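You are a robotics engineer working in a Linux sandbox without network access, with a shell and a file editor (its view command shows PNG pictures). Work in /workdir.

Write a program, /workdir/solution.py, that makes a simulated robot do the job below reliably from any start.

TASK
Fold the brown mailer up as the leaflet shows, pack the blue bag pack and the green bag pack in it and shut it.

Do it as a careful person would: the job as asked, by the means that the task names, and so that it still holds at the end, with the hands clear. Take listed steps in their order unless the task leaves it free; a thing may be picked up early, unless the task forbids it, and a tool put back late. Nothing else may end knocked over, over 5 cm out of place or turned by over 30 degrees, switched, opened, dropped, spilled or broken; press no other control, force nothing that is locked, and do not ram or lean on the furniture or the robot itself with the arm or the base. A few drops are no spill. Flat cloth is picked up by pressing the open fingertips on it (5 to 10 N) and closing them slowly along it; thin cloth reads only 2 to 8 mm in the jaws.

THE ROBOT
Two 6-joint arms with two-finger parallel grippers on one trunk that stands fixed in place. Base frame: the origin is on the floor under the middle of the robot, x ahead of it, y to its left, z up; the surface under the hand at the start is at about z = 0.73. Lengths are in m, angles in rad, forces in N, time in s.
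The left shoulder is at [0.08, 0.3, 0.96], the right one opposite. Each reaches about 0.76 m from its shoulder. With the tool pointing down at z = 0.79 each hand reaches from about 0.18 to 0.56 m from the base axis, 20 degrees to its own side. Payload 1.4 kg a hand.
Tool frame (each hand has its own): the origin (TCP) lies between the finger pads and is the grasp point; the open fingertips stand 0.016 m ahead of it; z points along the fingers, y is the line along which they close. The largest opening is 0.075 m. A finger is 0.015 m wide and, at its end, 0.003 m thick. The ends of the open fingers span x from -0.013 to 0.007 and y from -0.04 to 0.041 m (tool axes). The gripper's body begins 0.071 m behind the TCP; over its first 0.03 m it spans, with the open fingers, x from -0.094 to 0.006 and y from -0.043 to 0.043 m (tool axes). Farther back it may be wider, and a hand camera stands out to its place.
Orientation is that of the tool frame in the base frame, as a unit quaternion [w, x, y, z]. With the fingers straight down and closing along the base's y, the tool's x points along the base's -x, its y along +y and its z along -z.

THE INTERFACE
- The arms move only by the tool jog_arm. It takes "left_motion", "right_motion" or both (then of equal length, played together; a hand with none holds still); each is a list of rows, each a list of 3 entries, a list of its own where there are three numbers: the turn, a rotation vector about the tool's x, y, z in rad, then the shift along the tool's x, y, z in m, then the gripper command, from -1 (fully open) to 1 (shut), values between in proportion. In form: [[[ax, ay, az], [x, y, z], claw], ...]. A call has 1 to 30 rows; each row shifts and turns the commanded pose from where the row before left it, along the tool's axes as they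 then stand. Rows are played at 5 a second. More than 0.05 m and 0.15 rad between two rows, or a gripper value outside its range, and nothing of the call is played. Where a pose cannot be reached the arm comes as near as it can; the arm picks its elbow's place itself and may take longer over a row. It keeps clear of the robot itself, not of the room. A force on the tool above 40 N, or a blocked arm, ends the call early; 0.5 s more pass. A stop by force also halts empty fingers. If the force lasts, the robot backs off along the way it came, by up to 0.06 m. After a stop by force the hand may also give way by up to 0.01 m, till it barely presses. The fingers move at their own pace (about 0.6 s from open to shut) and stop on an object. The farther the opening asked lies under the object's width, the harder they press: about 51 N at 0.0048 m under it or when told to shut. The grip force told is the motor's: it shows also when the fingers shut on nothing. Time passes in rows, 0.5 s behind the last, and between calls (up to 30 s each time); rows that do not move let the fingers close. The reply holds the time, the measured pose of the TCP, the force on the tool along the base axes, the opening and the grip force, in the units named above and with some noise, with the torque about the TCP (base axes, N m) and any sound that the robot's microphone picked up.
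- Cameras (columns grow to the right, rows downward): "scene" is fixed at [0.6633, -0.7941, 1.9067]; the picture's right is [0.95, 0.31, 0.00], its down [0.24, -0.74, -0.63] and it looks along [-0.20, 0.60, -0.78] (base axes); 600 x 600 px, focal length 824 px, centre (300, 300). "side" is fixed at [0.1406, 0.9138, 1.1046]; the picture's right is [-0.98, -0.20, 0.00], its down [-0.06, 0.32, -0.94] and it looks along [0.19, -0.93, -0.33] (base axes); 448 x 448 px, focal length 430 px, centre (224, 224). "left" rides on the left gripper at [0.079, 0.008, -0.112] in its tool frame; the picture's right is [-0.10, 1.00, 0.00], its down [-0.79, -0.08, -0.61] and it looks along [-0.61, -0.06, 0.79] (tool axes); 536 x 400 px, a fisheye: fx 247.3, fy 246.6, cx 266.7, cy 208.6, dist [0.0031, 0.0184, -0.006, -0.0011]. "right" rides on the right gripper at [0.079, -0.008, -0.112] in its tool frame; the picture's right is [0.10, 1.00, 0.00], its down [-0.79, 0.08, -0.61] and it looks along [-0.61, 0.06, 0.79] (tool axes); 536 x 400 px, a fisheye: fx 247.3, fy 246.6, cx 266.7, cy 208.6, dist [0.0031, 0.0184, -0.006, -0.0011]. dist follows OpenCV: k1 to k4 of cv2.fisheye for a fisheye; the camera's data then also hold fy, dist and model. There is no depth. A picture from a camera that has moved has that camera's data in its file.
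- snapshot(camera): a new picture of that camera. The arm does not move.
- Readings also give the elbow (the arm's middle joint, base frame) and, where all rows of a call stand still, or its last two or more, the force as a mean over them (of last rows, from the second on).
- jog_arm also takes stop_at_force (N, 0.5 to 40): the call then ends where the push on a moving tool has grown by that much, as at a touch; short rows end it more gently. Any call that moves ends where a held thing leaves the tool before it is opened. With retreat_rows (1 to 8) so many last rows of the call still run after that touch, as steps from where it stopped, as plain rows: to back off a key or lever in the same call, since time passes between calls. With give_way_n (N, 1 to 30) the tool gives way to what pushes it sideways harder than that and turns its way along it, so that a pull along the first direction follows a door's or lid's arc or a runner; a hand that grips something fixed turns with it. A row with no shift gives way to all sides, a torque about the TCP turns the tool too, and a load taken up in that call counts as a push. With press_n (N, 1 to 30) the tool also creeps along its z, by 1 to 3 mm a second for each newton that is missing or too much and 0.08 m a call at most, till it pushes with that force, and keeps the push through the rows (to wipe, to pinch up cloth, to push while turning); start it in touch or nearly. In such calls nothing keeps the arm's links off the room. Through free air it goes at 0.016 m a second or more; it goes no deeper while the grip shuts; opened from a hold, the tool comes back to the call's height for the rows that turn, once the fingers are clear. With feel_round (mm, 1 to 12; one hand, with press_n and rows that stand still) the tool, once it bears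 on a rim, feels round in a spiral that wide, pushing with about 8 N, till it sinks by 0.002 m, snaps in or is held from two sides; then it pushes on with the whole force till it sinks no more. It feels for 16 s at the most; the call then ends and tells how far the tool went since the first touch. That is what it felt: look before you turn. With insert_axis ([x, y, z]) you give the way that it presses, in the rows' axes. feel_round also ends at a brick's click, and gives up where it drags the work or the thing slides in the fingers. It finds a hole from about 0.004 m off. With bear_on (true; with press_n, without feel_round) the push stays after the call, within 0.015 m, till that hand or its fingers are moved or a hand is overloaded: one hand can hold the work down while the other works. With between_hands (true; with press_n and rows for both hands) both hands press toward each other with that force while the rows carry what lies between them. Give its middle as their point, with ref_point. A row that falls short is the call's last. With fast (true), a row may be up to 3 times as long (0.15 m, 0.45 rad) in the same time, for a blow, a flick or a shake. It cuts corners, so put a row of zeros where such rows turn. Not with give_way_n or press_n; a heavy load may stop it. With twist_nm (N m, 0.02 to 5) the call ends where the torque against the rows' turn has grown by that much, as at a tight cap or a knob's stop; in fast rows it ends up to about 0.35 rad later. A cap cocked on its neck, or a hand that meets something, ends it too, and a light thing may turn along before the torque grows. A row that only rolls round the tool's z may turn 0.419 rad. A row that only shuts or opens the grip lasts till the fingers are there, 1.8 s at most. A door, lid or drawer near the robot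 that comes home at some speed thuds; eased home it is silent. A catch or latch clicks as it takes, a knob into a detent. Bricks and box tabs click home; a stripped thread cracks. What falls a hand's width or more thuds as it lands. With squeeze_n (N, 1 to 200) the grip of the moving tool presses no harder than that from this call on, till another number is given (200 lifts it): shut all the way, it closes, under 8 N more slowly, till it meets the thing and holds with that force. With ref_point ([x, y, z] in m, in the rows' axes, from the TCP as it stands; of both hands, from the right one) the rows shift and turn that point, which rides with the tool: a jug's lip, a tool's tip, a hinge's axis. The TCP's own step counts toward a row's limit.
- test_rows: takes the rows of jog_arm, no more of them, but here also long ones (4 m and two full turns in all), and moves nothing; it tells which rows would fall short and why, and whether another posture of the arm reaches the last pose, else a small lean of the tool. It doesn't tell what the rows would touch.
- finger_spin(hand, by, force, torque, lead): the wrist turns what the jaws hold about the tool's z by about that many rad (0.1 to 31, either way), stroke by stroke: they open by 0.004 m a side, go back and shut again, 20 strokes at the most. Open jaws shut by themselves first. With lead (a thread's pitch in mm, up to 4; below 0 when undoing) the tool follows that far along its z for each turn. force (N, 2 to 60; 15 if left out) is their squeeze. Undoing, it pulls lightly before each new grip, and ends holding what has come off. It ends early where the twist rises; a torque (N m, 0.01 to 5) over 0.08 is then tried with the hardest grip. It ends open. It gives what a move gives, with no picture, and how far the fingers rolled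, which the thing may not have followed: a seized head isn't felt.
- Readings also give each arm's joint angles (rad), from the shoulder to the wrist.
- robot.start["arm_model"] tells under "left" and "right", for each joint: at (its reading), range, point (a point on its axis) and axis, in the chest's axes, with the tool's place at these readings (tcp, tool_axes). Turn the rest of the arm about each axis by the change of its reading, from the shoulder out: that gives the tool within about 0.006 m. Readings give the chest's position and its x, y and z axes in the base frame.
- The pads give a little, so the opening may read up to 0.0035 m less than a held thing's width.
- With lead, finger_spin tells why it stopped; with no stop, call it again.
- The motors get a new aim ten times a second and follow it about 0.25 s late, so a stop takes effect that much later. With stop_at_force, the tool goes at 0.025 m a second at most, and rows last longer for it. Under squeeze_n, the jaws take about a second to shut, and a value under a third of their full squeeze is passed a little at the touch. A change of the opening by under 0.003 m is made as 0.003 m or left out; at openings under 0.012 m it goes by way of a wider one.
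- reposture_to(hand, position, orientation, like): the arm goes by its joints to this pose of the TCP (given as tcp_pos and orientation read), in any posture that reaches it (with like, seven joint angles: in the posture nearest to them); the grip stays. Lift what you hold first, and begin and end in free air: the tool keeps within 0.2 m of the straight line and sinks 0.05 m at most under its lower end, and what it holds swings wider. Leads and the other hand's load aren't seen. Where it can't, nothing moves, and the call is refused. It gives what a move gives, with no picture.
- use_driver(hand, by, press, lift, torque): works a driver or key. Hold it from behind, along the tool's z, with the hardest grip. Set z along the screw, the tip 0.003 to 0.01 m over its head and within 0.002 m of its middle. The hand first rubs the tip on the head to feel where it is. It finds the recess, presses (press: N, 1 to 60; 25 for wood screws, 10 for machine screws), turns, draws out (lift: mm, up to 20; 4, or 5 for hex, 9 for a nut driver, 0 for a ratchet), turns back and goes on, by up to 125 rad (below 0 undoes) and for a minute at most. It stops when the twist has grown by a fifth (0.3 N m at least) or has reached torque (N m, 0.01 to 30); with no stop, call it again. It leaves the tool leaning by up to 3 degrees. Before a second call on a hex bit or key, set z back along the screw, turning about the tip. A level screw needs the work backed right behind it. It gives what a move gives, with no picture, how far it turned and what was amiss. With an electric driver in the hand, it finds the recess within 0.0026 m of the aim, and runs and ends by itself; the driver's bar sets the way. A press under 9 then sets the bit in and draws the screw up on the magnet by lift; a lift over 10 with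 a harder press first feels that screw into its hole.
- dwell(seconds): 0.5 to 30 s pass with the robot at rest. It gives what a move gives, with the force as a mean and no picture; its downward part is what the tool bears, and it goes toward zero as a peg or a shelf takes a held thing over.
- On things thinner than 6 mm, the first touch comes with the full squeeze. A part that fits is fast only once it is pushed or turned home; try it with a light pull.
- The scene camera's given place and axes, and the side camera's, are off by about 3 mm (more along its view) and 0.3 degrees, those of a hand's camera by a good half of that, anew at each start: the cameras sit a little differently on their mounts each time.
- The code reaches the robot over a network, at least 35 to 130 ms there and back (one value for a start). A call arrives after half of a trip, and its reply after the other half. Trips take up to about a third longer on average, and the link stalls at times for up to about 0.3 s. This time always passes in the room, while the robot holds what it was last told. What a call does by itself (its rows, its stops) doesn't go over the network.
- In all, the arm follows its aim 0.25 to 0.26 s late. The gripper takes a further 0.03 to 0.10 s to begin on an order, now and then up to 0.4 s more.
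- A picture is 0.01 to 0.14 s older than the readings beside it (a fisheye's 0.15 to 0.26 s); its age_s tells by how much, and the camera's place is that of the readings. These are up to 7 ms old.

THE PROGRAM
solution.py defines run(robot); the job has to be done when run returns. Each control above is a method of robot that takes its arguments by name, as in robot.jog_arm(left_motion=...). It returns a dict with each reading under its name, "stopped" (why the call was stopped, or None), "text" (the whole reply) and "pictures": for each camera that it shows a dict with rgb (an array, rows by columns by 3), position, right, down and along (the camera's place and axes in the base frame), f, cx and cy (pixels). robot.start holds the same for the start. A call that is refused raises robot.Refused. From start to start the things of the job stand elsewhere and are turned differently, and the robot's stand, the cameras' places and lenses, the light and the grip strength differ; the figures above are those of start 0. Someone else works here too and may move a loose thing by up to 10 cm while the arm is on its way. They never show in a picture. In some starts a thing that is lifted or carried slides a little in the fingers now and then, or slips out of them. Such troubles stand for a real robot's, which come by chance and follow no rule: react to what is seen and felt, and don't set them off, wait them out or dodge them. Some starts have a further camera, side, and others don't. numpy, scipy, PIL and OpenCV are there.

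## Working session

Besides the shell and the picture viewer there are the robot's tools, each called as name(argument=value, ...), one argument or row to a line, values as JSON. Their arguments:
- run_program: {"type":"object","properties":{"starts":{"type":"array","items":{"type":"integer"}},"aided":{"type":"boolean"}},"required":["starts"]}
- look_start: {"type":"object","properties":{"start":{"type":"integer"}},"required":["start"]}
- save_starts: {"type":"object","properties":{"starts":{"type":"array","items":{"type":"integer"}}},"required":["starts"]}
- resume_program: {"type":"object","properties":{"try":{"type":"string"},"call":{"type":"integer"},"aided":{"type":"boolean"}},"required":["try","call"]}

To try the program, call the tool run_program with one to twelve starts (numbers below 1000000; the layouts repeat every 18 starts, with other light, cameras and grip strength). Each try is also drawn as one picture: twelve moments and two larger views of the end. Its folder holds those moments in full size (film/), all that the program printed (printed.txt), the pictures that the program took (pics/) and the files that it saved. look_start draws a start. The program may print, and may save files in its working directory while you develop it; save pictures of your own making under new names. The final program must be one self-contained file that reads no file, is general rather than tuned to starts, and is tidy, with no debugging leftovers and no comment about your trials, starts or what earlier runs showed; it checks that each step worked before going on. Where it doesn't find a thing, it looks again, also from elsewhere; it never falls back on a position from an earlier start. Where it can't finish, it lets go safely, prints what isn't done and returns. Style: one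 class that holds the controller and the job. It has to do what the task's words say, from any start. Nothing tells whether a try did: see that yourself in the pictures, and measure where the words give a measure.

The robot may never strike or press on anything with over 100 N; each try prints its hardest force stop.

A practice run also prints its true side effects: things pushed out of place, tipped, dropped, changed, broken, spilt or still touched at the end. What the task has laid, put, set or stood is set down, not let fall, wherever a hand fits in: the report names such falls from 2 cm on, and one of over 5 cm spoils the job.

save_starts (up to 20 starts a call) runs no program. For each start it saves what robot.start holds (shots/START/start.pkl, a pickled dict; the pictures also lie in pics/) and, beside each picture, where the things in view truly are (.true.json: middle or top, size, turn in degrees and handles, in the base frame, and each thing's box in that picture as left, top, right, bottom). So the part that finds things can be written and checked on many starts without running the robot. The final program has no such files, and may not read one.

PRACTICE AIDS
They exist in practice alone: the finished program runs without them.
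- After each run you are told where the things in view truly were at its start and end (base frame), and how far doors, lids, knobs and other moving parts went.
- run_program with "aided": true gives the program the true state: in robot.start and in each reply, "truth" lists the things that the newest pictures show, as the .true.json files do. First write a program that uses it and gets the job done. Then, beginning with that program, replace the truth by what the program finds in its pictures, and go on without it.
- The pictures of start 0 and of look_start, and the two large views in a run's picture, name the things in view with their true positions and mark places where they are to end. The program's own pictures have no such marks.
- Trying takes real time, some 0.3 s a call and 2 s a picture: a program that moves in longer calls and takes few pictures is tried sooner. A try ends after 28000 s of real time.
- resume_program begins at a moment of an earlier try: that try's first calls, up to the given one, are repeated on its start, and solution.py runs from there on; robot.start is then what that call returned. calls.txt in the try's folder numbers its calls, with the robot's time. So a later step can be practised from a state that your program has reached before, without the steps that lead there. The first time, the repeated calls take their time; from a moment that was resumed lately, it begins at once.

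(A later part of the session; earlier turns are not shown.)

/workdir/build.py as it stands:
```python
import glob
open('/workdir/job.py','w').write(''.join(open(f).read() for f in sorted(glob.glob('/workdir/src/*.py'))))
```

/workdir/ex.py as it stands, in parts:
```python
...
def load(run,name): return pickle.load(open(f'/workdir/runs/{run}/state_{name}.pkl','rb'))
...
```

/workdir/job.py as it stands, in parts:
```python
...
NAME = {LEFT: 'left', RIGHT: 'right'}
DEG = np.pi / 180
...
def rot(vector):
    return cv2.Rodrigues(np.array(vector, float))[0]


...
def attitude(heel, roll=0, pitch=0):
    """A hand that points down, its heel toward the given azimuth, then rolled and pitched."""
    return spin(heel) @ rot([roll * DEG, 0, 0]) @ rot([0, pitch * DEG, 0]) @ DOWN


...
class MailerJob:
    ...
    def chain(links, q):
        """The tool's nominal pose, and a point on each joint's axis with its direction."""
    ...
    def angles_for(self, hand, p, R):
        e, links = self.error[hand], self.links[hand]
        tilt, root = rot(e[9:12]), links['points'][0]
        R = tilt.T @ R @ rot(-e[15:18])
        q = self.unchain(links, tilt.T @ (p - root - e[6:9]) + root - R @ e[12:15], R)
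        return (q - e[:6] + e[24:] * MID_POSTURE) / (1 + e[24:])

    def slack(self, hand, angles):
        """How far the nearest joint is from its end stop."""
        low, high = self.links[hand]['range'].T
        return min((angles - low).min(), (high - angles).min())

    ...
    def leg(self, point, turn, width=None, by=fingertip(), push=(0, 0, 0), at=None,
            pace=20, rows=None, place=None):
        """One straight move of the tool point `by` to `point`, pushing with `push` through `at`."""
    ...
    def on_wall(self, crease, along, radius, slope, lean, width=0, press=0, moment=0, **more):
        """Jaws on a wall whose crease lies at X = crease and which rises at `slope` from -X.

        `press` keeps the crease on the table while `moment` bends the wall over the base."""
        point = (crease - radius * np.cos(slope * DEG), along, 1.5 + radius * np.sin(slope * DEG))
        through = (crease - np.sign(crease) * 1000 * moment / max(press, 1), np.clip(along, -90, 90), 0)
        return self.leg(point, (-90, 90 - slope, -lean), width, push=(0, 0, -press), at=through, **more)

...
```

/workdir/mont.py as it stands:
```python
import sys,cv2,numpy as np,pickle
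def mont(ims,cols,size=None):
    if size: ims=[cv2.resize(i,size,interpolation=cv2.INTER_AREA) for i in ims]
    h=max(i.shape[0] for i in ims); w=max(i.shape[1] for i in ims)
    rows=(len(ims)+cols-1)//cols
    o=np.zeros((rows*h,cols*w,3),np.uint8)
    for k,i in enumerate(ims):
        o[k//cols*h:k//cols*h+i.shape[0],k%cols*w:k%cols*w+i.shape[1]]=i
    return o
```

```bash
cd /workdir && cat ctl.py; cat ex.py; cat blank.py; cat vis.py
```

```text
import numpy as np,pickle,time,cv2
from kin import *
from blank import fitcam,moved
np.set_printoptions(precision=1,suppress=True,linewidth=200)
H=('left','right')
TABLE=0.730
TIP=np.array([0.0005,0,0.016])
D2R=np.pi/180
SIG=np.r_[np.array([3,1,1,4,1,4])*D2R,[.015,.015,.006],np.array([.7,1,1])*D2R,[.002]*3,np.array([.3,.3,.3])*D2R,np.array([.1,.1,.1,.15,.15,.15])*D2R,[.004]*6]
MEAN=np.r_[np.array([0,.8,0,0,0,0])*D2R,[0]*3,np.array([0,-1,0])*D2R,[0]*6,np.array([.2,.1,.1,.25,.23,.2])*D2R,[0]*6]
QMID=np.array([.5,.8,1.3,.7,1.6,0])
KP=np.array([80,80,80,10,10,10.])
class Ctl:
    def __init__(s,robot,state=None):
        s.robot=robot;r=robot.start;s.log=[];s.n=0;s.truth={}
        if state: s.__dict__.update(state)
        else:
            s.model=r['arm_model']
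            s.cmd={h:(np.array(r[h+'_tcp_pos']),q2R(r[h+'_orientation'])) for h in H}
            s.grip={h:-1. for h in H}
            s.par={h:MEAN.copy() for h in H};s.obs={h:[] for h in H}
            s.qc={h:np.array(r[h+'_joint angles'])[J] for h in H}
            s.aim={h:s.qc[h].copy() for h in H}
            s.dir={h:np.zeros(6) for h in H}
            s.band={h:np.array([.43,1.5,1.,.7,.72,.85])*D2R for h in H}
            s.bias={h:np.array([0,-.3,0,0,0,0])*D2R for h in H}
            s.push={h:np.zeros(3) for h in H}
        s.K={h:Kin(s.model[h]) for h in H}
        s.note(r)
    def state(s): return pickle.loads(pickle.dumps({k:v for k,v in s.__dict__.items() if k not in('robot','log','K','r')}))
    def mark(s,name):
        pickle.dump(s.state(),open(f'state_{name}.pkl','wb'));print('MARK',name,s.n)
    def note(s,r):
        if 'left_tcp_pos' in r: s.r=r
        t=r.get('truth')
        if t:
            for x in (t['things'] if isinstance(t,dict) else t): s.truth[x['name']]=dict(x,n=s.n)
    def q(s,h): return np.array(s.r[h+'_joint angles'])[J]
    def link(s,h,q,lag,par=None):
        z=s.par[h] if par is None else par
        return q-z[18:24]*np.tanh(lag/(0.6*s.band[h]))
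    def fk(s,h,th,par=None):
        z=s.par[h] if par is None else par;K=s.K[h]
        p,R=K.fk(th+z[:6]+z[24:30]*(th-QMID));B=rv(z[9:12])
        return B@(p-K.pt[0])+K.pt[0]+z[6:9]+B@R@z[12:15],B@R@rv(z[15:18])
    def ik(s,h,p,R,th,margin=0.0):
        z=s.par[h];K=s.K[h];B=rv(z[9:12]);R1=B.T@R@rv(-z[15:18])
        p1=B.T@(p-K.pt[0]-z[6:9])+K.pt[0]-R1@z[12:15]
        q,e=K.ik(p1,R1,th+z[:6],margin=-0.1)
        th=(q-z[:6]+z[24:30]*QMID)/(1+z[24:30])
        out=np.maximum(K.rng[:,0]+margin-th,th-K.rng[:,1]+margin).max()
        return th,e+max(0,out)*0.2
    def theta(s,h): return s.link(h,s.q(h),s.qc[h]-s.q(h))
    def pose(s,h): return s.fk(h,s.theta(h))
    def goal(s,h): return s.fk(h,s.aim[h])
    def tip(s,h,pt=TIP):
        p,R=s.pose(h);return p+R@pt
    def line(s,h,p,R,g=None,pt=TIP,v=0.025,w=0.09,n=None,push=None,frm=None,at=None):
        """waypoints (tcp,R,grip,push) moving the tool point pt straight to p"""
        p0,R0,g0,f0=frm or (*s.goal(h),s.grip[h],s.push[h]);p0=p0+R0@pt;d=logR(R0.T@R);p=np.array(p,float)
        if g is None: g=g0
        f=np.zeros(6) if push is None else np.r_[push,np.cross(R@pt+(0 if at is None else at-p),push)];f0=np.r_[f0,0,0,0][:6]
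        n=n or max(1,int(np.ceil(max(np.linalg.norm(p-p0)/v,np.linalg.norm(d)/w))))
        return [(p0+(p-p0)*t-R0@rv(d*t)@pt,R0@rv(d*t),g,f0+(f-f0)*t) for t in np.arange(1,n+1)/n]
    def route(s,h,legs):
        path=[]
        for l in legs: path+=s.line(h,frm=path[-1] if path else None,**l)
        return path
    def play(s,paths,rest=0,**kw):
        n=max(len(p) for p in paths.values());cs={};s._aims={}
        for h,path in paths.items():
            cs[h]=[];s._aims[h]=[]
            for i in range(n+rest):
                p,R,g,f=path[min(i,len(path)-1)]
                th,e=s.ik(h,p,R,s.aim[h])
                if e>2e-3: print('IK!',h,i,e,th.round(2))
                dq=th-s.aim[h];s.dir[h]=np.clip(s.dir[h]+dq/(0.15*D2R),-1,1);s.aim[h]=th;s._aims[h].append(th)
                Jt=s.K[h].jac(th)[2]
                c=th+s.dir[h]*(s.band[h]+s.par[h][18:24])+s.bias[h]+Jt.T@f/KP
                cs[h].append((np.clip(c,s.K[h].rng[:,0]+.002,s.K[h].rng[:,1]-.002),g));s.push[h]=f
        return s.send(cs,**kw)
    def send(s,cs,**kw):
        rows={h:[] for h in cs}
        for i in range(len(next(iter(cs.values())))):
            m=1
            for h in cs:
                p,R=s.K[h].fk(cs[h][i][0]);p0,R0=s.cmd[h]
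                m=max(m,int(np.ceil(max(np.linalg.norm(p-p0)/0.048,np.linalg.norm(logR(R0.T@R))/0.145))))
            for h in cs:
                c,g=cs[h][i];p,R=s.K[h].fk(c)
                for k in range(m,0,-1):
                    p0,R0=s.cmd[h];d=logR(R0.T@R)/k;u=(p-p0)/k
                    rows[h].append([d.tolist(),(R0.T@u).tolist(),float(g)]);s.cmd[h]=(p0+u,R0@rv(d))
                s.qc[h]=c;s.grip[h]=g
        n=len(next(iter(rows.values())))
        for i in range(0,n,30):
            r=s.robot.jog_arm(**{h+'_motion':rows[h][i:i+30] for h in rows},**kw);s.n+=1;s.note(r)
            s.log.append(dict(kind='jog',n=s.n,qc=dict(s.qc),aim=dict(s.aim),dir=dict(s.dir),r={k:v for k,v in r.items() if k!='pictures'}))
            short=[(k,v) for k,v in r.items() if 'reach' in k]
            if r['stopped'] or short: print('STOPPED',s.n,r['stopped'],short);s.save();raise SystemExit
            extra=[(k,v) for k,v in r.items() if 'sound' in k or 'hear' in k]
            if extra: print(s.n,extra)
        return r
    def err(s,h,pt=TIP):
        p,R=s.goal(h);return s.tip(h,pt)-p-R@pt
    def trim(s,hs,tol=0.001,tries=3):
        for k in range(tries):
            cs={}
            for h in hs:
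                if np.linalg.norm(s.err(h))<tol: continue
                e=s.aim[h]-s.theta(h);c=s.qc[h].copy();q=s.q(h)
                for i in range(6):
                    if abs(e[i])<0.08*D2R: continue
                    if e[i]*s.dir[h][i]>0.5*abs(e[i]): c[i]+=e[i]
                    else:
                        s.dir[h][i]=np.sign(e[i]);c[i]=s.aim[h][i]+s.dir[h][i]*(s.band[h][i]+s.par[h][18+i])+s.bias[h][i]
                cs[h]=[(c,s.grip[h])]*2
            if not cs: break
            s.send(cs)
    def snap(s,c):
        r=s.robot.snapshot(camera=c);s.n+=1;s.note(r);cam=r['pictures'][c]
        s.log.append(dict(kind='snap',n=s.n,c=c,cam=cam,qc=dict(s.qc),par=dict(s.par),r={k:v for k,v in s.r.items() if k!='pictures'},truth=dict(s.truth)))
        return cam
    def mount(s,h,cam):
        p=np.array(s.r[h+'_tcp_pos']);R=q2R(s.r[h+'_orientation'])
        return R.T@(cam['position']-p),R.T@np.array([cam[k] for k in('right','down','along')]).T
    def placed(s,h,cam):
        t,A=s.mount(h,cam);p,R=s.pose(h);c=dict(cam);c['position']=p+R@t
        c['right'],c['down'],c['along']=(R@A).T
        return c
    def calib(s,h,T):
        cam=s.placed(h,s.snap(h));x,med,n,C=fitcam(cam,T);p,R=s.pose(h)
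        pt=cam['position']+x[:3]+rv(x[3:])@(p-cam['position'])
        s.last=((pt-p)*1000,x[3:]/D2R,n)
        s.obs[h].append((s.q(h),s.qc[h]-s.q(h),pt,rv(x[3:])@R));s.refit(h)
    def refit(s,h):
        def f(z):
            o=[]
            for q,lag,pt,Rt in s.obs[h]:
                p,R=s.fk(h,s.link(h,q,lag,z),z);o+=[(p-pt)/0.0007,logR(R@Rt.T)/(0.2*D2R)]
            return np.r_[np.concatenate(o),(z-MEAN)/SIG]
        z=s.par[h].copy()
        for it in range(2):
            r=f(z);Jm=np.array([(f(z+np.eye(len(z))[j]*SIG[j]*.01)-r)/.01 for j in range(len(z))]).T
            z=z-SIG*np.linalg.lstsq(Jm,r,rcond=None)[0]
        s.par[h]=z
    def save(s): pickle.dump(dict(log=s.log,model=s.model,truth=s.truth,obs=s.obs,par=s.par),open('log.pkl','wb'))
    def T(s):
        m=s.truth['brown mailer'];return Rz(np.radians(m['yaw'])),np.array(m['centre'][:2]+[0.7315])
    def angles(s):
        ab=lambda n:''.join(w[0] if w!='wing' else 'W' for w in n.split()[2:])
        m=s.truth['brown mailer']
        return f"[{s.n}] {m['centre']} {m['yaw']:.0f} t{m['tilt']} "+' '.join(f"{ab(n)}={t['now']:.0f}"+('' if t['n']==s.n else '?') for n,t in sorted(s.truth.items()) if 'now' in t and abs(t['now'])>0.9)
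from ctl import *
from mont import mont
def ori(az=0,roll=0,pitch=0): return Rz(az*D2R)@Rx(roll*D2R)@Ry(pitch*D2R)@DOWN
def G(w): return 1-2*w/75.
def FT(side,w=75): return np.array([0.0005,side*(w/2000+0.001),0.016])
class Ex(Ctl):
    DRY=False
    def view(s,*a,**k): pass
    def frame(s):
        R,t=s.T();s.W=(R@Rz(np.pi/2),np.array([t[0],t[1],TABLE]))
    def leg(s,p,o,g=None,pt=TIP,push=None,at=None,**k):
        R,t=s.W
        if at is not None: k['at']=R@(np.array(at)/1000)+t
        return dict(p=R@(np.array(p)/1000)+t,R=R@(ori(*o) if len(o)==3 and np.ndim(o)==1 else o),g=None if g is None else G(g),pt=pt,push=None if push is None else R@np.array(push,float),**k)
    def go(s,rest=0,kw={},**legs):
        return s.play({h:s.route(h,l if isinstance(l,list) else [l]) for h,l in legs.items()},rest=rest,**kw)
    def at(s,h,pt=TIP):
        R,t=s.W;return (R.T@(s.tip(h,pt)-t)*1000).round(1)
    def rep(s,h,pt=TIP,snap=None):
        for c in snap or []: s.snap(c)
        print(h[0],s.at(h,pt),'F',s.W[0].T@s.r[h+'_wrist_force'],'w%.1f'%(s.r[h+'_grip_width']*1000),s.angles())
def load(run,name): return pickle.load(open(f'/workdir/runs/{run}/state_{name}.pkl','rb'))
def calibrate(d,n=6):
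    rng=np.random.default_rng(1)
    T=d.T();c=T[1]+T[0]@[0,0.02,0]
    park={'left':np.array([0.3,0.36,0.9]),'right':np.array([0.3,-0.36,0.9])}
    d.play({h:d.line(h,park[h],DOWN) for h in H})
    for h,sg in (('left',1),('right',-1)):
        k=0
        while k<n:
            p=c+[rng.uniform(-.08,.04),sg*rng.uniform(-.03,.14),rng.uniform(0.05,0.11)]
            az=np.arctan2(p[1]-sg*.3,p[0]-.06)
            R=Rz(az+rng.uniform(-1,1)*0.5)@Ry(rng.uniform(-.6,.2))@Rx(rng.uniform(-.6,.6))@DOWN@Rz(rng.uniform(-1.2,1.2))
            path=d.line(h,p,R);q=d.aim[h];ok=True
            for pp,RR,g,f in path:
                q,e=d.ik(h,pp,RR,q,margin=0.08)
                if e>1e-3 or q[2]<0.4: ok=False;break
            if not ok: continue
            d.play({h:path},rest=4);d.calib(h,T);k+=1
        d.play({h:d.line(h,park[h],DOWN)})
    d.mark('cal')
from blank import OUT
def inner_points(m=0.016):
    g=np.stack(np.meshgrid(np.arange(-.21,.211,.01),np.arange(-.11,.27,.01)),-1).reshape(-1,2)
    return np.array([p for p in g if cv2.pointPolygonTest((OUT*1000).astype(np.float32),tuple(p*1000),True)>m*1000])
INNER=inner_points()
def drag(d,xy,yaw,F=8):
    R,t=d.T();y0=np.arctan2(R[1,0],R[0,0]);dy=(yaw*D2R-y0+np.pi)%(2*np.pi)-np.pi;t1=np.r_[xy,t[2]]
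    at=lambda p,u:np.c_[p,np.zeros(len(p))]@Rz(y0+dy*u).T+t+(t1-t)*u+[0,0,.003]
    legs=[{},{},{}]
    for h,sg in(('left',1),('right',-1)):
        mid=at(INNER,.5);p=INNER[[np.argmin(np.hypot(1.5*(mid[:,0]-.4),mid[:,1]-sg*.17-(t[1]+t1[1])/2))]]
        o=ori(-sg*65,0,-25);P=[at(p,u)[0] for u in np.linspace(0,1,13)]
        V=[(b-a)/np.linalg.norm(b-a)*F*.45+[0,0,-F] for a,b in zip(P,P[1:])]
        legs[0][h]=[dict(p=P[0]+[0,0,.03],R=o,g=1)]
        legs[1][h]=[dict(p=P[0],R=o,n=4),dict(p=P[0],R=o,push=(0,0,-F),n=3)]+[dict(p=a,R=o,push=v,n=1) for a,v in zip(P[1:],V)]+[dict(p=P[-1],R=o,push=(0,0,-F),n=2),dict(p=P[-1],R=o,n=2),dict(p=P[-1]+[0,0,.03],R=o,n=2)]
    d.go(**legs[0]);d.go(**legs[1])
    if d.DRY: d.truth['brown mailer'].update(yaw=yaw,centre=list(xy)+[.731])
PARK={'left':np.array([0.3,0.36,0.9]),'right':np.array([0.3,-0.36,0.9])}
def park(d,*hs): d.play({h:d.line(h,PARK[h],DOWN) for h in hs})
import numpy as np,cv2
from kin import *
from vis import project
HALF=[(0,-103.5),(5,-104.5),(9,-108),(11,-113),(90,-113),(90,-111),(116,-110),(140,-95),(140,-60),(137,-57.5),(152.5,-55.5),(152.5,-51.5),(217,-49),(217,49),(152.5,51.5),(152.5,55.5),(137,57.5),(140,60),(140,95),(116,110),(90,111),(84,113.5),(98,120),(110,129),(122,142),(132.5,158),(132.5,192),(82,210.5),(82,217),(78,217),(78,253),(76,261),(70,267),(62,269.5),(0,269.5)]
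OUT=np.array(HALF+[(-x,y) for x,y in HALF[-2:0:-1]])/1000
def samples(step=0.005):
    P=[];N=[]
    for a,b in zip(OUT,np.roll(OUT,-1,0)):
        L=np.linalg.norm(b-a)
        if L<0.008: continue
        t=(b-a)/L;n=max(1,int((L-0.004)/step))
        for u in (np.arange(n)+.5)/n:
            P.append(a+t*(0.002+u*(L-0.004)));N.append([t[1],-t[0]])
    return np.array(P),np.array(N)
SP,SN=samples()
def brown(rgb):
    f=cv2.GaussianBlur(rgb.astype(np.float32),(0,0),0.7)
    return (f[...,0]-f[...,2])/(f.sum(2)+40),f.mean(2)
def samp(im,uv): return cv2.remap(im,uv[...,0].astype(np.float32),uv[...,1].astype(np.float32),cv2.INTER_LINEAR,borderValue=np.nan)
def moved(cam,x):
    c=dict(cam);R=rv(x[3:]);c['position']=np.array(cam['position'])+x[:3]
    for k in('right','down','along'):c[k]=R@np.array(cam[k])
    return c
def fitcam(cam,T,out=False):
    R,t=T;b,lum=brown(cam['rgb'])
    P0=np.c_[SP,np.zeros(len(SP))]@R.T+t;N=np.c_[SN,np.zeros(len(SP))]@R.T
    x=np.zeros(6)
    for rad in (30,24,16,10,6,4,3,3):
        c=moved(cam,x)
        facing=((c['position']-P0)*N).sum(1)>0
        P=P0+np.where(facing,-0.0015,0.0015)[:,None]*[0,0,1]
        u=project(c,P);tn=project(c,P+np.cross([0,0,1],N)*1e-3)-u;tn/=np.linalg.norm(tn,axis=1)[:,None]
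        n=np.c_[tn[:,1],-tn[:,0]];n*=np.sign(((project(c,P+N*1e-3)-u)*n).sum(1))[:,None]
        ts=np.arange(-rad-3,rad+3.1,0.5);G=u[:,None]+n[:,None]*ts[None,:,None]
        B=samp(b,G);L=samp(lum,G)
        g=(B[:,:-4]-B[:,4:]);g[(L[:,4:]<55)|np.isnan(g)]=0
        g=g[:,4:-4];tt=ts[6:-6]
        k=g.argmax(1);i=np.arange(len(k));w=g[i,k];kk=k.clip(1,g.shape[1]-2)
        a,m,e=g[i,kk-1],g[i,kk],g[i,kk+1];off=tt[kk]+0.5*np.clip(0.5*(a-e)/(a-2*m+e-1e-9),-1,1)
        ok=(w>0.04)&(k==kk);tgt=u+n*off[:,None]
        for it in range(4):
            f=lambda x:((project(moved(cam,x),P[ok])-tgt[ok])*n[ok]).sum(1)
            r=f(x);Jm=np.array([(f(x+np.eye(6)[j]*1e-5)-r)/1e-5 for j in range(6)]).T
            W=1/(1+(r/max(0.6,rad/5))**2)
            Pr=np.diag([1/.01**2]*3+[1/.06**2]*3)*(1+rad**2/10)
            Hs=Jm.T@(Jm*W[:,None])+Pr
            x=x-np.linalg.solve(Hs,Jm.T@(W*r)+Pr@x)
    r=f(x)
    if out: return x,r,ok,u,tgt
    return x,np.median(np.abs(r)),int((np.abs(r)<1).sum()),np.linalg.inv(Hs)
import cv2,json,numpy as np
def load(p):
    c=json.load(open(p.replace('.png','.json'))); c['rgb']=cv2.imread(p)[:,:,::-1].copy(); return c
def project(c,P):
    d=np.asarray(P,float)-np.array(c['position'])
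    x=d@np.array(c['right']);y=d@np.array(c['down']);z=d@np.array(c['along'])
    if c.get('model')=='fisheye':
        r=np.hypot(x,y)+1e-12; t=np.arctan2(r,z); k=c['dist']
        td=t*(1+k[0]*t**2+k[1]*t**4+k[2]*t**6+k[3]*t**8)
        return np.stack([c['cx']+c['f']*td*x/r,c['cy']+c['fy']*td*y/r],-1)
    return np.stack([c['cx']+c['f']*x/z,c['cy']+c['f']*y/z],-1)
def rect(c,o,u,v,w,h):
    X,Y=np.meshgrid(np.arange(w),np.arange(h))
    P=np.array(o)+X[...,None]*np.array(u)+Y[...,None]*np.array(v)
    m=project(c,P).astype(np.float32)
    return cv2.remap(c['rgb'],m[...,0],m[...,1],cv2.INTER_CUBIC)
```

```bash
cd /workdir && cat > feas.py <<'EOF'
"""static feasibility on the job class"""
import build,pickle,itertools
from job import *
from model import hand as handcloud,_cyl,cKDTree
import model
np.set_printoptions(precision=2,suppress=True,linewidth=200)
class Rb: start=pickle.load(open('/workdir/shots/14/start.pkl','rb'))
d=MailerJob(Rb)
HC={}
def hc(h,w):
    k=(h,round(w))
    if k not in HC: HC[k]=handcloud(NAME[h],round(w))[::3]
    return HC[k]
def q_of(h,leg): return d.angles_for(h,leg['p']-leg['R']@leg['by'],leg['R'])
def balls(h,q):
    p,R,P,A=d.chain(d.links[h],q);c=p+R@[-.044,0,-.167];o=P[4]-c;o/=np.linalg.norm(o)
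    seg=lambda a,b,r,n:np.c_[np.linspace(a,b,n),np.full(n,r)]
    return np.vstack([seg(c+o*.03,c+o*.075,.036,2),seg(P[3]-A[3]*.02,P[3]+A[3]*.02,.036,2),seg(P[3],c+o*.045,.025,3),seg(P[2]+(P[3]-P[2])*.2,P[3],.032,6),seg(P[1],P[2],.035,5)])
def body(h,leg):
    q=q_of(h,leg);p,R=d.chain(d.links[h],q)[:2];C=hc(h,leg['width'] or 0)@R.T+p
    return q,np.vstack([np.c_[C,np.zeros(len(C))],balls(h,q)])
def slabgap(B): return 1000*(np.linalg.norm(np.c_[B[:,0]-.166,np.abs(B[:,2]-.82)-.035,np.abs(B[:,1])-.43].clip(0),axis=1)-B[:,3])[:-5].min()
def quick(h,leg): return d.slack(h,q_of(h,leg))
def which(h,q):
    lo,hi=d.links[h]['range'].T;m=np.minimum(q-lo,hi-q);return int(m.argmin())+1
def check(h,leg):
    q,B=body(h,leg);nf=2*len(model.FING)//3
    low=B[B[:,2]-B[:,3]<.93]
    return dict(lim=d.slack(h,q),j=which(h,q),slab=slabgap(B),table=1000*(B[nf:,2]-B[nf:,3]).min()-730,far=1000*(low[:,0]+low[:,3]-(low[:,2]-.73)*.36).max(initial=0),B=B)
def apart(A,B):
    best=1
    for r in np.unique(A[:,3]):
        t=cKDTree(A[A[:,3]==r,:3]);best=min(best,(t.query(B[:,:3])[0]-B[:,3]-r).min())
    return best*1000
def worst(h,legs):
    c=[check(h,l) for l in legs];k=min(c,key=lambda x:x['lim'])
    return dict(lim=round(k['lim'],2),j=k['j'],slab=round(min(x['slab'] for x in c)),table=round(min(x['table'] for x in c)),far=round(max(x['far'] for x in c)))
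EOF
cat > s1.py <<'EOF'
from feas import *
print(d.links[1]['range'].T)
def fold(angle,side,lean,flip,width=0,back=0,z=0):
    crease=54;along=side*(120+back*np.sin(lean*DEG));r=34+back*np.cos(lean*DEG);slope=180-angle
    point=(crease-r*np.cos(slope*DEG),along,1.5+z+r*np.sin(slope*DEG))
    R=attitude(-90,90-slope,-side*lean)@rot([0,0,np.pi*flip])
    return d.leg(point,R,width)
out=[]
for side,flip,lean,psi,y in itertools.product((1,-1),(0,1),(30,40,50,60,70),range(40,141,10),(-150,-100,-50,0,50)):
    d.place=np.array([405,y,psi],float)
    legs=[fold(28,side,lean,flip,70,40,15),fold(28,side,lean,flip,0,0,15),fold(50,side,lean,flip),fold(70,side,lean,flip)]
    if min(quick(1,l) for l in legs)<0.15: continue
    w=worst(1,legs)
    if w['slab']>15 and w['table']>5: out.append((side,flip,lean,psi,y,w))
best={}
for o in out: best.setdefault(o[:4],[]).append(o)
for k,v in best.items():
    o=max(v,key=lambda o:min(o[5]['lim']*100,o[5]['slab']));print(k,[x[4] for x in v],o[4],o[5])
EOF
python3 s1.py
```

```text
[[-2.58 -1.54  0.03 -1.54  0.03 -2.06]
 [ 3.02  2.06  3.05  1.54  3.11  2.06]]
(1, 0, 30, 40) [-150, -100, -50] -150 {'lim': np.float64(0.38), 'j': 5, 'slab': 134, 'table': 26, 'far': 550}
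(1, 0, 30, 50) [-150, -100, -50, 0, 50] -150 {'lim': np.float64(0.42), 'j': 5, 'slab': 90, 'table': 26, 'far': 475}
(1, 0, 30, 60) [-150, -100, -50, 0, 50] -150 {'lim': np.float64(0.54), 'j': 5, 'slab': 49, 'table': 26, 'far': 430}
(1, 0, 40, 40) [-150, -100, -50, 0, 50] -150 {'lim': np.float64(0.36), 'j': 5, 'slab': 119, 'table': 22, 'far': 503}
(1, 0, 40, 50) [-150, -100, -50, 0, 50] -150 {'lim': np.float64(0.47), 'j': 5, 'slab': 74, 'table': 22, 'far': 455}
(1, 0, 40, 60) [-150, -100, -50, 0, 50] 0 {'lim': np.float64(0.35), 'j': 5, 'slab': 35, 'table': 21, 'far': 410}
(1, 0, 50, 40) [-150, -100, -50, 0, 50] -150 {'lim': np.float64(0.4), 'j': 5, 'slab': 107, 'table': 17, 'far': 481}
(1, 0, 50, 50) [-150, -100, -50, 0, 50] -100 {'lim': np.float64(0.42), 'j': 4, 'slab': 63, 'table': 17, 'far': 435}
(1, 0, 50, 60) [0, 50] 0 {'lim': np.float64(0.23), 'j': 3, 'slab': 24, 'table': 16, 'far': 388}
(-1, 0, 30, 130) [-150, -100, -50, 0, 50] -150 {'lim': np.float64(0.51), 'j': 5, 'slab': 163, 'table': 9, 'far': 569}
(-1, 0, 30, 140) [-150, -100, -50, 0, 50] -150 {'lim': np.float64(0.65), 'j': 5, 'slab': 113, 'table': 9, 'far': 521}
(-1, 1, 30, 140) [-150, -100] -150 {'lim': np.float64(0.34), 'j': 6, 'slab': 64, 'table': 24, 'far': 485}
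(-1, 1, 40, 140) [-150] -150 {'lim': np.float64(0.21), 'j': 6, 'slab': 95, 'table': 20, 'far': 506}
```

```bash
cd /workdir && cat >> s1.py <<'EOF'
print('overbend')
for lean in (30,40,50):
  for psi in (0,20,30,40,50,60,70):
    o=[]
    for y in (-150,-75,0,75):
        d.place=np.array([405,y,psi],float)
        w=worst(1,[fold(a,1,lean,0) for a in (70,100,120,138)]);o.append(f"{y}: {w['lim']:.2f} j{w['j']} s{w['slab']} t{w['table']} f{w['far']}")
    print(lean,psi,*o,sep=' | ')
print('holder')
for slope in (45,60,80):
  for psi in (0,20,40,50,60):
    o=[]
    for y in (-150,-75,0,75):
        d.place=np.array([405,y,psi],float)
        w=worst(-1,[d.on_wall(-54,-25,32,slope,30)]);o.append(f"{y}: {w['lim']:.2f} j{w['j']} s{w['slab']} t{w['table']} f{w['far']}")
    print(slope,psi,*o,sep=' | ')
EOF
python3 s1.py | sed -n '/overbend/,$p'
```

```text
overbend
30 | 0 | -150: 0.11 j4 s64 t37 f549 | -75: 0.26 j4 s60 t36 f567 | 0: 0.28 j4 s57 t35 f572 | 75: 0.23 j4 s60 t35 f576
30 | 20 | -150: 0.93 j4 s44 t37 f483 | -75: 0.63 j3 s39 t36 f492 | 0: 0.39 j3 s33 t36 f501 | 75: 0.21 j3 s28 t35 f507
30 | 30 | -150: 0.80 j5 s30 t38 f442 | -75: 0.72 j3 s29 t37 f450 | 0: 0.44 j3 s29 t36 f460 | 75: 0.22 j3 s29 t36 f467
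30 | 40 | -150: 0.67 j5 s20 t38 f415 | -75: 0.71 j5 s19 t37 f416 | 0: 0.54 j3 s19 t36 f416 | 75: 0.28 j3 s18 t36 f426
30 | 50 | -150: 0.61 j5 s8 t39 f387 | -75: 0.62 j5 s8 t38 f387 | 0: 0.60 j3 s9 t37 f388 | 75: 0.37 j3 s9 t36 f388
30 | 60 | -150: 0.57 j4 s0 t39 f364 | -75: 0.60 j5 s0 t38 f364 | 0: 0.58 j3 s0 t37 f364 | 75: 0.42 j3 s0 t36 f365
30 | 70 | -150: -0.12 j4 s0 t40 f341 | -75: 0.50 j4 s0 t39 f341 | 0: 0.47 j3 s0 t38 f342 | 75: 0.38 j3 s0 t37 f342
40 | 0 | -150: 0.47 j4 s60 t30 f558 | -75: 0.43 j4 s56 t30 f567 | 0: 0.35 j4 s56 t29 f573 | 75: 0.26 j4 s65 t29 f576
40 | 20 | -150: 0.65 j4 s25 t31 f466 | -75: 0.40 j4 s20 t30 f477 | 0: 0.16 j4 s15 t30 f488 | 75: -0.04 j4 s14 t29 f496
40 | 30 | -150: 0.84 j4 s19 t32 f431 | -75: 0.56 j4 s19 t31 f431 | 0: 0.25 j4 s17 t30 f440 | 75: -0.08 j4 s13 t30 f450
40 | 40 | -150: 0.71 j5 s4 t32 f401 | -75: 0.63 j3 s3 t31 f401 | 0: 0.37 j3 s3 t30 f401 | 75: 0.09 j4 s2 t30 f402
40 | 50 | -150: 0.58 j5 s0 t33 f372 | -75: 0.61 j5 s0 t32 f373 | 0: 0.42 j3 s0 t31 f373 | 75: 0.20 j3 s0 t30 f373
40 | 60 | -150: 0.52 j5 s-8 t33 f347 | -75: 0.53 j5 s-6 t32 f348 | 0: 0.39 j3 s-3 t31 f348 | 75: 0.23 j3 s0 t30 f348
40 | 70 | -150: 0.42 j4 s-13 t34 f323 | -75: 0.48 j3 s-11 t33 f324 | 0: 0.29 j3 s-8 t32 f324 | 75: 0.20 j3 s-4 t31 f324
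50 | 0 | -150: 0.40 j4 s60 t23 f555 | -75: 0.30 j4 s58 t23 f566 | 0: 0.30 j4 s61 t22 f574 | 75: 0.26 j4 s75 t22 f576
50 | 20 | -150: 0.35 j4 s6 t24 f451 | -75: 0.10 j4 s1 t23 f460 | 0: -0.12 j4 s-3 t23 f475 | 75: -0.23 j4 s0 t22 f485
50 | 30 | -150: 0.47 j4 s2 t24 f419 | -75: 0.18 j4 s-1 t24 f420 | 0: -0.14 j4 s-4 t23 f420 | 75: -0.44 j4 s-5 t22 f433
50 | 40 | -150: 0.70 j4 s0 t25 f386 | -75: 0.40 j4 s0 t24 f386 | 0: 0.03 j4 s0 t23 f387 | 75: -0.42 j4 s-3 t23 f387
50 | 50 | -150: 0.59 j5 s-10 t25 f358 | -75: 0.48 j3 s-9 t24 f358 | 0: 0.26 j3 s-7 t24 f358 | 75: -0.12 j4 s-5 t23 f359
50 | 60 | -150: 0.47 j5 s-21 t26 f331 | -75: 0.38 j3 s-19 t25 f331 | 0: 0.23 j3 s-17 t24 f332 | 75: 0.07 j3 s-14 t23 f332
50 | 70 | -150: 0.43 j5 s-31 t26 f305 | -75: 0.36 j3 s-30 t25 f305 | 0: 0.15 j3 s-28 t25 f306 | 75: 0.04 j3 s-23 t24 f306
holder
45 | 0 | -150: -0.65 j6 s16 t40 f321 | -75: -0.90 j6 s16 t41 f320 | 0: -1.05 j6 s12 t42 f319 | 75: -1.01 j6 s10 t43 f319
45 | 20 | -150: 0.13 j3 s17 t40 f333 | -75: -0.12 j6 s17 t40 f332 | 0: -0.35 j6 s18 t41 f331 | 75: -0.51 j6 s18 t42 f331
45 | 40 | -150: 0.07 j3 s35 t39 f354 | -75: 0.20 j3 s36 t40 f354 | 0: 0.35 j6 s36 t40 f353 | 75: 0.19 j6 s37 t41 f353
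45 | 50 | -150: 0.14 j3 s39 t39 f368 | -75: 0.21 j3 s39 t39 f368 | 0: 0.38 j3 s44 t40 f367 | 75: 0.46 j6 s46 t41 f366
45 | 60 | -150: 0.25 j3 s55 t39 f382 | -75: 0.27 j3 s51 t39 f382 | 0: 0.40 j3 s52 t40 f382 | 75: 0.60 j3 s55 t40 f381
60 | 0 | -150: -0.44 j6 s67 t65 f325 | -75: -0.67 j6 s67 t66 f324 | 0: -0.81 j6 s67 t67 f324 | 75: -0.91 j6 s67 t67 f323
60 | 20 | -150: 0.24 j6 s72 t65 f337 | -75: -0.05 j6 s72 t65 f337 | 0: -0.25 j6 s73 t66 f336 | 75: -0.39 j6 s73 t67 f335
60 | 40 | -150: 0.26 j3 s59 t64 f358 | -75: 0.43 j3 s59 t65 f357 | 0: 0.36 j6 s58 t65 f357 | 75: 0.20 j6 s58 t66 f356
60 | 50 | -150: 0.29 j3 s59 t64 f370 | -75: 0.41 j3 s59 t64 f370 | 0: 0.61 j3 s59 t65 f369 | 75: 0.47 j6 s59 t66 f369
60 | 60 | -150: 0.36 j3 s65 t64 f384 | -75: 0.43 j3 s65 t64 f383 | 0: 0.60 j3 s65 t65 f383 | 75: 0.71 j6 s65 t65 f382
80 | 0 | -150: -0.22 j6 s117 t91 f340 | -75: -0.41 j6 s117 t92 f337 | 0: -0.54 j6 s117 t93 f336 | 75: -0.64 j6 s117 t93 f336
80 | 20 | -150: 0.28 j6 s107 t91 f346 | -75: 0.06 j6 s107 t91 f345 | 0: -0.11 j6 s106 t92 f345 | 75: -0.24 j6 s106 t93 f344
80 | 40 | -150: 0.65 j3 s85 t90 f366 | -75: 0.56 j6 s85 t91 f366 | 0: 0.38 j6 s85 t92 f366 | 75: 0.23 j6 s85 t92 f366
80 | 50 | -150: 0.62 j3 s82 t90 f384 | -75: 0.80 j3 s81 t91 f383 | 0: 0.62 j6 s81 t91 f383 | 75: 0.47 j6 s81 t92 f383
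80 | 60 | -150: 0.63 j3 s83 t90 f400 | -75: 0.78 j3 s82 t91 f400 | 0: 0.86 j6 s82 t91 f400 | 75: 0.71 j6 s82 t92 f399
```

```bash
cd /workdir && cat > s1.py <<'EOF'
from feas import *
def fold(angle,lean,width=0,back=0,z=0):
    r=34+back*np.cos(lean*DEG);slope=180-angle
    return d.leg((54-r*np.cos(slope*DEG),120+back*np.sin(lean*DEG),1.5+z+r*np.sin(slope*DEG)),(-90,90-slope,-lean),width)
def hold(slope,lean,z,along=-25):
    return d.leg((-54-32*np.cos(slope*DEG),along,1.5+z+32*np.sin(slope*DEG)),(-90,90-slope,-lean),0)
F=lambda w:f"{w['lim']:.2f} j{w['j']} s{w['slab']} t{w['table']}"
for tilt,z in ((0,60),(10,20),(10,40),(15,10),(15,30),(20,0),(20,20)):
  for psi in (45,55):
    o=[]
    for y in (-120,-40):
        d.place=np.array([405,y,psi],float)
        zz=z+108*np.sin(tilt*DEG)
        o.append(f"y{y} L "+F(worst(1,[fold(tilt,50,70,b,zz) for b in (0,60)]+[fold(30,50),fold(60,50)]))+' R30 '+F(worst(-1,[hold(50-tilt,30,z)]))+' R15 '+F(worst(-1,[hold(50-tilt,15,z)])))
    print(tilt,z,psi,*o,sep=' | ')
for psi in (-20,-10,0,10,20,30,40):
    o=[]
    for y in (-150,-75,0):
        d.place=np.array([405,y,psi],float)
        o.append(f"y{y} 60:"+F(worst(1,[fold(60,50)]))+' over:'+F(worst(1,[fold(a,50) for a in (80,100,120,138)])))
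    print(psi,*o,sep=' | ')
EOF
python3 s1.py
```

```text
0 | 60 | 45 | y-120 L -0.27 j4 s91 t5 R30 0.19 j3 s50 t108 R15 0.31 j3 s63 t115 | y-40 L -0.36 j4 s91 t-51 R30 0.36 j3 s50 t109 R15 0.40 j3 s63 t115
0 | 60 | 55 | y-120 L -0.55 j4 s46 t5 R30 0.25 j3 s55 t108 R15 0.44 j3 s72 t115 | y-40 L -0.50 j4 s47 t5 R30 0.36 j3 s55 t108 R15 0.48 j3 s72 t115
10 | 20 | 45 | y-120 L 0.16 j4 s91 t5 R30 0.07 j3 s36 t50 R15 0.17 j3 s40 t56 | y-40 L 0.09 j5 s91 t4 R30 0.21 j3 s40 t51 R15 0.24 j3 s39 t57
10 | 20 | 55 | y-120 L -0.20 j4 s48 t5 R30 0.15 j3 s42 t50 R15 0.32 j3 s53 t56 | y-40 L -0.06 j4 s48 t5 R30 0.23 j3 s42 t51 R15 0.33 j3 s53 t56
10 | 40 | 45 | y-120 L 0.18 j5 s91 t5 R30 0.05 j3 s41 t70 R15 0.17 j3 s40 t76 | y-40 L 0.09 j5 s91 t4 R30 0.20 j3 s40 t71 R15 0.23 j3 s40 t77
10 | 40 | 55 | y-120 L -0.15 j4 s46 t5 R30 0.13 j3 s47 t70 R15 0.32 j3 s53 t76 | y-40 L -0.02 j4 s46 t5 R30 0.22 j3 s47 t71 R15 0.33 j3 s53 t76
15 | 10 | 45 | y-120 L 0.23 j5 s91 t5 R30 -0.29 j4 s7 t31 R15 0.11 j4 s26 t36 | y-40 L 0.14 j5 s91 t4 R30 0.02 j4 s10 t32 R15 0.11 j4 s20 t37
15 | 10 | 55 | y-120 L -0.05 j4 s46 t5 R30 -0.10 j4 s13 t31 R15 0.30 j3 s49 t36 | y-40 L 0.13 j4 s46 t5 R30 -0.01 j4 s11 t31 R15 0.28 j4 s43 t36
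15 | 30 | 45 | y-120 L 0.23 j5 s91 t5 R30 -0.16 j4 s27 t51 R15 0.14 j3 s35 t56 | y-40 L 0.14 j5 s91 t4 R30 0.14 j4 s30 t52 R15 0.19 j3 s35 t57
15 | 30 | 55 | y-120 L -0.00 j4 s46 t5 R30 0.03 j4 s31 t51 R15 0.29 j3 s49 t56 | y-40 L 0.18 j5 s46 t5 R30 0.10 j4 s30 t51 R15 0.29 j3 s49 t56
20 | 0 | 45 | y-120 L 0.28 j5 s91 t5 R30 -0.59 j4 s-24 t12 R15 -0.19 j4 s-6 t16 | y-40 L 0.19 j5 s91 t4 R30 -0.29 j4 s-21 t12 R15 -0.20 j4 s-12 t17
20 | 0 | 55 | y-120 L 0.08 j4 s45 t5 R30 -0.35 j4 s-16 t11 R15 0.19 j4 s27 t16 | y-40 L 0.24 j5 s45 t5 R30 -0.28 j4 s-20 t12 R15 0.01 j4 s19 t16
20 | 20 | 45 | y-120 L 0.28 j5 s91 t5 R30 -0.52 j4 s-4 t32 R15 -0.09 j4 s11 t36 | y-40 L 0.19 j5 s91 t4 R30 -0.20 j4 s-1 t32 R15 -0.11 j4 s6 t37
20 | 20 | 55 | y-120 L 0.14 j4 s45 t5 R30 -0.27 j4 s1 t31 R15 0.28 j4 s39 t36 | y-40 L 0.24 j5 s45 t5 R30 -0.20 j4 s-2 t32 R15 0.10 j4 s29 t36
-20 | y-150 60:-0.19 j4 s187 t28 over:0.14 j4 s145 t23 | y-75 60:-0.31 j4 s200 t29 over:-0.01 j4 s149 t22 | y0 60:-0.42 j4 s209 t29 over:-0.16 j4 s164 t22
-10 | y-150 60:-0.00 j4 s192 t28 over:0.56 j4 s100 t23 | y-75 60:-0.16 j4 s205 t28 over:0.53 j4 s101 t22 | y0 60:-0.31 j4 s213 t28 over:0.42 j4 s109 t22
0 | y-150 60:0.30 j4 s202 t28 over:0.40 j4 s60 t23 | y-75 60:0.26 j4 s226 t28 over:0.30 j4 s58 t23 | y0 60:0.08 j4 s234 t28 over:0.30 j4 s61 t22
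10 | y-150 60:0.58 j5 s233 t29 over:0.33 j4 s27 t24 | y-75 60:0.55 j5 s244 t28 over:0.15 j4 s23 t23 | y0 60:0.56 j5 s249 t28 over:0.04 j4 s22 t22
20 | y-150 60:0.65 j5 s215 t29 over:0.35 j4 s6 t24 | y-75 60:0.58 j5 s215 t29 over:0.10 j4 s1 t23 | y0 60:0.55 j5 s215 t28 over:-0.12 j4 s-3 t23
30 | y-150 60:0.77 j5 s164 t29 over:0.47 j4 s2 t24 | y-75 60:0.66 j5 s164 t29 over:0.18 j4 s-1 t24 | y0 60:0.58 j5 s164 t29 over:-0.14 j4 s-4 t23
40 | y-150 60:0.83 j3 s114 t30 over:0.70 j4 s0 t25 | y-75 60:0.71 j3 s115 t29 over:0.40 j4 s0 t24 | y0 60:0.66 j5 s115 t29 over:0.03 j4 s0 t23
```

```bash
cd /workdir
cat > s1.py <<'EOF'
from feas import *
def swing(th,phi,lean,along=-25):
    s=(th+phi)*DEG
    return d.leg((54-108*np.cos(th*DEG)-32*np.cos(s),along,1.5+108*np.sin(th*DEG)+32*np.sin(s)),(-90,90-th-phi,-lean),0)
F=lambda w:f"{w['lim']:.2f} j{w['j']} s{w['slab']} t{w['table']} f{w['far']}"
for th,phi in ((80,30),(90,25)):
 for roll in (-25,-35):
  for psi in (80,90,100,110):
    o=[]
    for y in (-120,-60):
        d.place=np.array([405,y,psi],float)
        R=[swing(th*t,50+(phi-50)*t,30) for t in (0,.5,1)]
        s=f"y{y} R "+F(worst(-1,R))
        for Y,pitch in ((20,0),(-20,15)):
            L=d.leg((70,Y,3),(-90,roll,pitch),0)
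            s+=f" L{Y} {quick(1,L):.2f} gap {apart(body(1,L)[1],body(-1,R[-1])[1]):.0f}"
        o.append(s)
    print(th,roll,psi,*o,sep=' | ')
EOF
python3 s1.py
```

```text
80 | -25 | 80 | y-120 R 0.52 j4 s88 t48 f431 L20 0.90 gap -15 L-20 0.12 gap -18 | y-60 R 0.28 j4 s88 t48 f431 L20 0.96 gap -19 L-20 0.07 gap -6
80 | -25 | 90 | y-120 R 0.69 j4 s108 t47 f458 L20 1.09 gap -9 L-20 0.21 gap -8 | y-60 R 0.48 j4 s108 t48 f458 L20 1.14 gap -12 L-20 0.47 gap -5
80 | -25 | 100 | y-120 R 0.83 j5 s131 t47 f483 L20 1.16 gap -21 L-20 0.70 gap -9 | y-60 R 0.67 j4 s131 t47 f483 L20 1.21 gap -13 L-20 0.75 gap -9
80 | -25 | 110 | y-120 R 0.76 j5 s127 t47 f505 L20 0.95 gap -33 L-20 0.96 gap -7 | y-60 R 0.82 j5 s128 t47 f504 L20 1.07 gap -26 L-20 0.99 gap -7
80 | -35 | 80 | y-120 R 0.52 j4 s88 t48 f431 L20 0.97 gap 9 L-20 0.17 gap 5 | y-60 R 0.28 j4 s88 t48 f431 L20 0.94 gap 4 L-20 0.10 gap 18
80 | -35 | 90 | y-120 R 0.69 j4 s108 t47 f458 L20 1.03 gap 18 L-20 0.56 gap 12 | y-60 R 0.48 j4 s108 t48 f458 L20 0.99 gap 13 L-20 0.61 gap 7
80 | -35 | 100 | y-120 R 0.83 j5 s131 t47 f483 L20 1.12 gap 5 L-20 0.89 gap 11 | y-60 R 0.67 j4 s131 t47 f483 L20 1.06 gap 13 L-20 0.88 gap 12
80 | -35 | 110 | y-120 R 0.76 j5 s127 t47 f505 L20 0.94 gap -5 L-20 0.94 gap 18 | y-60 R 0.82 j5 s128 t47 f504 L20 0.95 gap 1 L-20 0.91 gap 14
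90 | -25 | 80 | y-120 R 0.31 j4 s88 t48 f431 L20 0.90 gap -26 L-20 0.12 gap -31 | y-60 R -0.14 j4 s88 t48 f431 L20 0.96 gap -31 L-20 0.07 gap -21
90 | -25 | 90 | y-120 R 0.52 j4 s108 t47 f458 L20 1.09 gap -32 L-20 0.21 gap -18 | y-60 R 0.25 j4 s108 t48 f458 L20 1.14 gap -28 L-20 0.47 gap -21
90 | -25 | 100 | y-120 R 0.72 j4 s127 t47 f483 L20 1.16 gap -29 L-20 0.70 gap -24 | y-60 R 0.50 j4 s128 t47 f483 L20 1.21 gap -33 L-20 0.75 gap -35
90 | -25 | 110 | y-120 R 0.76 j5 s119 t47 f505 L20 0.95 gap -32 L-20 0.96 gap -27 | y-60 R 0.71 j4 s120 t47 f504 L20 1.07 gap -25 L-20 0.99 gap -26
90 | -35 | 80 | y-120 R 0.31 j4 s88 t48 f431 L20 0.97 gap -14 L-20 0.17 gap -14 | y-60 R -0.14 j4 s88 t48 f431 L20 0.94 gap -17 L-20 0.10 gap -1
90 | -35 | 90 | y-120 R 0.52 j4 s108 t47 f458 L20 1.03 gap -3 L-20 0.56 gap -10 | y-60 R 0.25 j4 s108 t48 f458 L20 0.99 gap -10 L-20 0.61 gap -20
90 | -35 | 100 | y-120 R 0.72 j4 s127 t47 f483 L20 1.12 gap -16 L-20 0.89 gap -8 | y-60 R 0.50 j4 s128 t47 f483 L20 1.06 gap -7 L-20 0.88 gap -21
90 | -35 | 110 | y-120 R 0.76 j5 s119 t47 f505 L20 0.94 gap -26 L-20 0.94 gap -3 | y-60 R 0.71 j4 s120 t47 f504 L20 0.95 gap -20 L-20 0.91 gap -6
```

```bash
cd /workdir && sed -i 's/for th,phi in ((80,30),(90,25)):/for th,phi in ((75,20),(80,15)):/; s/for psi in (80,90,100,110):/for psi in (90,100,110):/; s/((20,0),(-20,15))/((40,0),(-30,0))/' s1.py && python3 s1.py
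```

```text
75 | -25 | 90 | y-120 R 0.71 j3 s108 t47 f458 L40 1.15 gap 17 L-30 0.90 gap 22 | y-60 R 0.70 j3 s108 t48 f458 L40 1.16 gap 25 L-30 0.97 gap 18
75 | -25 | 100 | y-120 R 0.83 j5 s131 t47 f483 L40 1.13 gap 5 L-30 1.08 gap 30 | y-60 R 0.87 j3 s131 t47 f483 L40 1.15 gap 12 L-30 1.15 gap 25
75 | -25 | 110 | y-120 R 0.76 j5 s138 t47 f505 L40 0.91 gap -5 L-30 1.05 gap 21 | y-60 R 0.82 j5 s138 t47 f504 L40 1.02 gap 0 L-30 1.16 gap 30
75 | -35 | 90 | y-120 R 0.71 j3 s108 t47 f458 L40 1.04 gap 48 L-30 1.00 gap 54 | y-60 R 0.70 j3 s108 t48 f458 L40 1.00 gap 53 L-30 0.98 gap 49
75 | -35 | 100 | y-120 R 0.83 j5 s131 t47 f483 L40 1.12 gap 34 L-30 1.08 gap 60 | y-60 R 0.87 j3 s131 t47 f483 L40 1.01 gap 42 L-30 1.04 gap 58
75 | -35 | 110 | y-120 R 0.76 j5 s138 t47 f505 L40 0.90 gap 22 L-30 1.03 gap 47 | y-60 R 0.82 j5 s138 t47 f504 L40 0.88 gap 29 L-30 1.12 gap 55
80 | -25 | 90 | y-120 R 0.71 j3 s108 t47 f458 L40 1.15 gap 10 L-30 0.90 gap 13 | y-60 R 0.70 j3 s108 t48 f458 L40 1.16 gap 18 L-30 0.97 gap 10
80 | -25 | 100 | y-120 R 0.83 j5 s132 t47 f483 L40 1.13 gap -3 L-30 1.08 gap 21 | y-60 R 0.87 j3 s132 t47 f483 L40 1.15 gap 4 L-30 1.15 gap 16
80 | -25 | 110 | y-120 R 0.76 j5 s136 t47 f505 L40 0.91 gap -12 L-30 1.05 gap 18 | y-60 R 0.82 j5 s136 t47 f504 L40 1.02 gap -7 L-30 1.16 gap 25
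80 | -35 | 90 | y-120 R 0.71 j3 s108 t47 f458 L40 1.04 gap 42 L-30 1.00 gap 46 | y-60 R 0.70 j3 s108 t48 f458 L40 1.00 gap 43 L-30 0.98 gap 41
80 | -35 | 100 | y-120 R 0.83 j5 s132 t47 f483 L40 1.12 gap 29 L-30 1.08 gap 54 | y-60 R 0.87 j3 s132 t47 f483 L40 1.01 gap 36 L-30 1.04 gap 50
80 | -35 | 110 | y-120 R 0.76 j5 s136 t47 f505 L40 0.90 gap 18 L-30 1.03 gap 41 | y-60 R 0.82 j5 s136 t47 f504 L40 0.88 gap 25 L-30 1.12 gap 50
```

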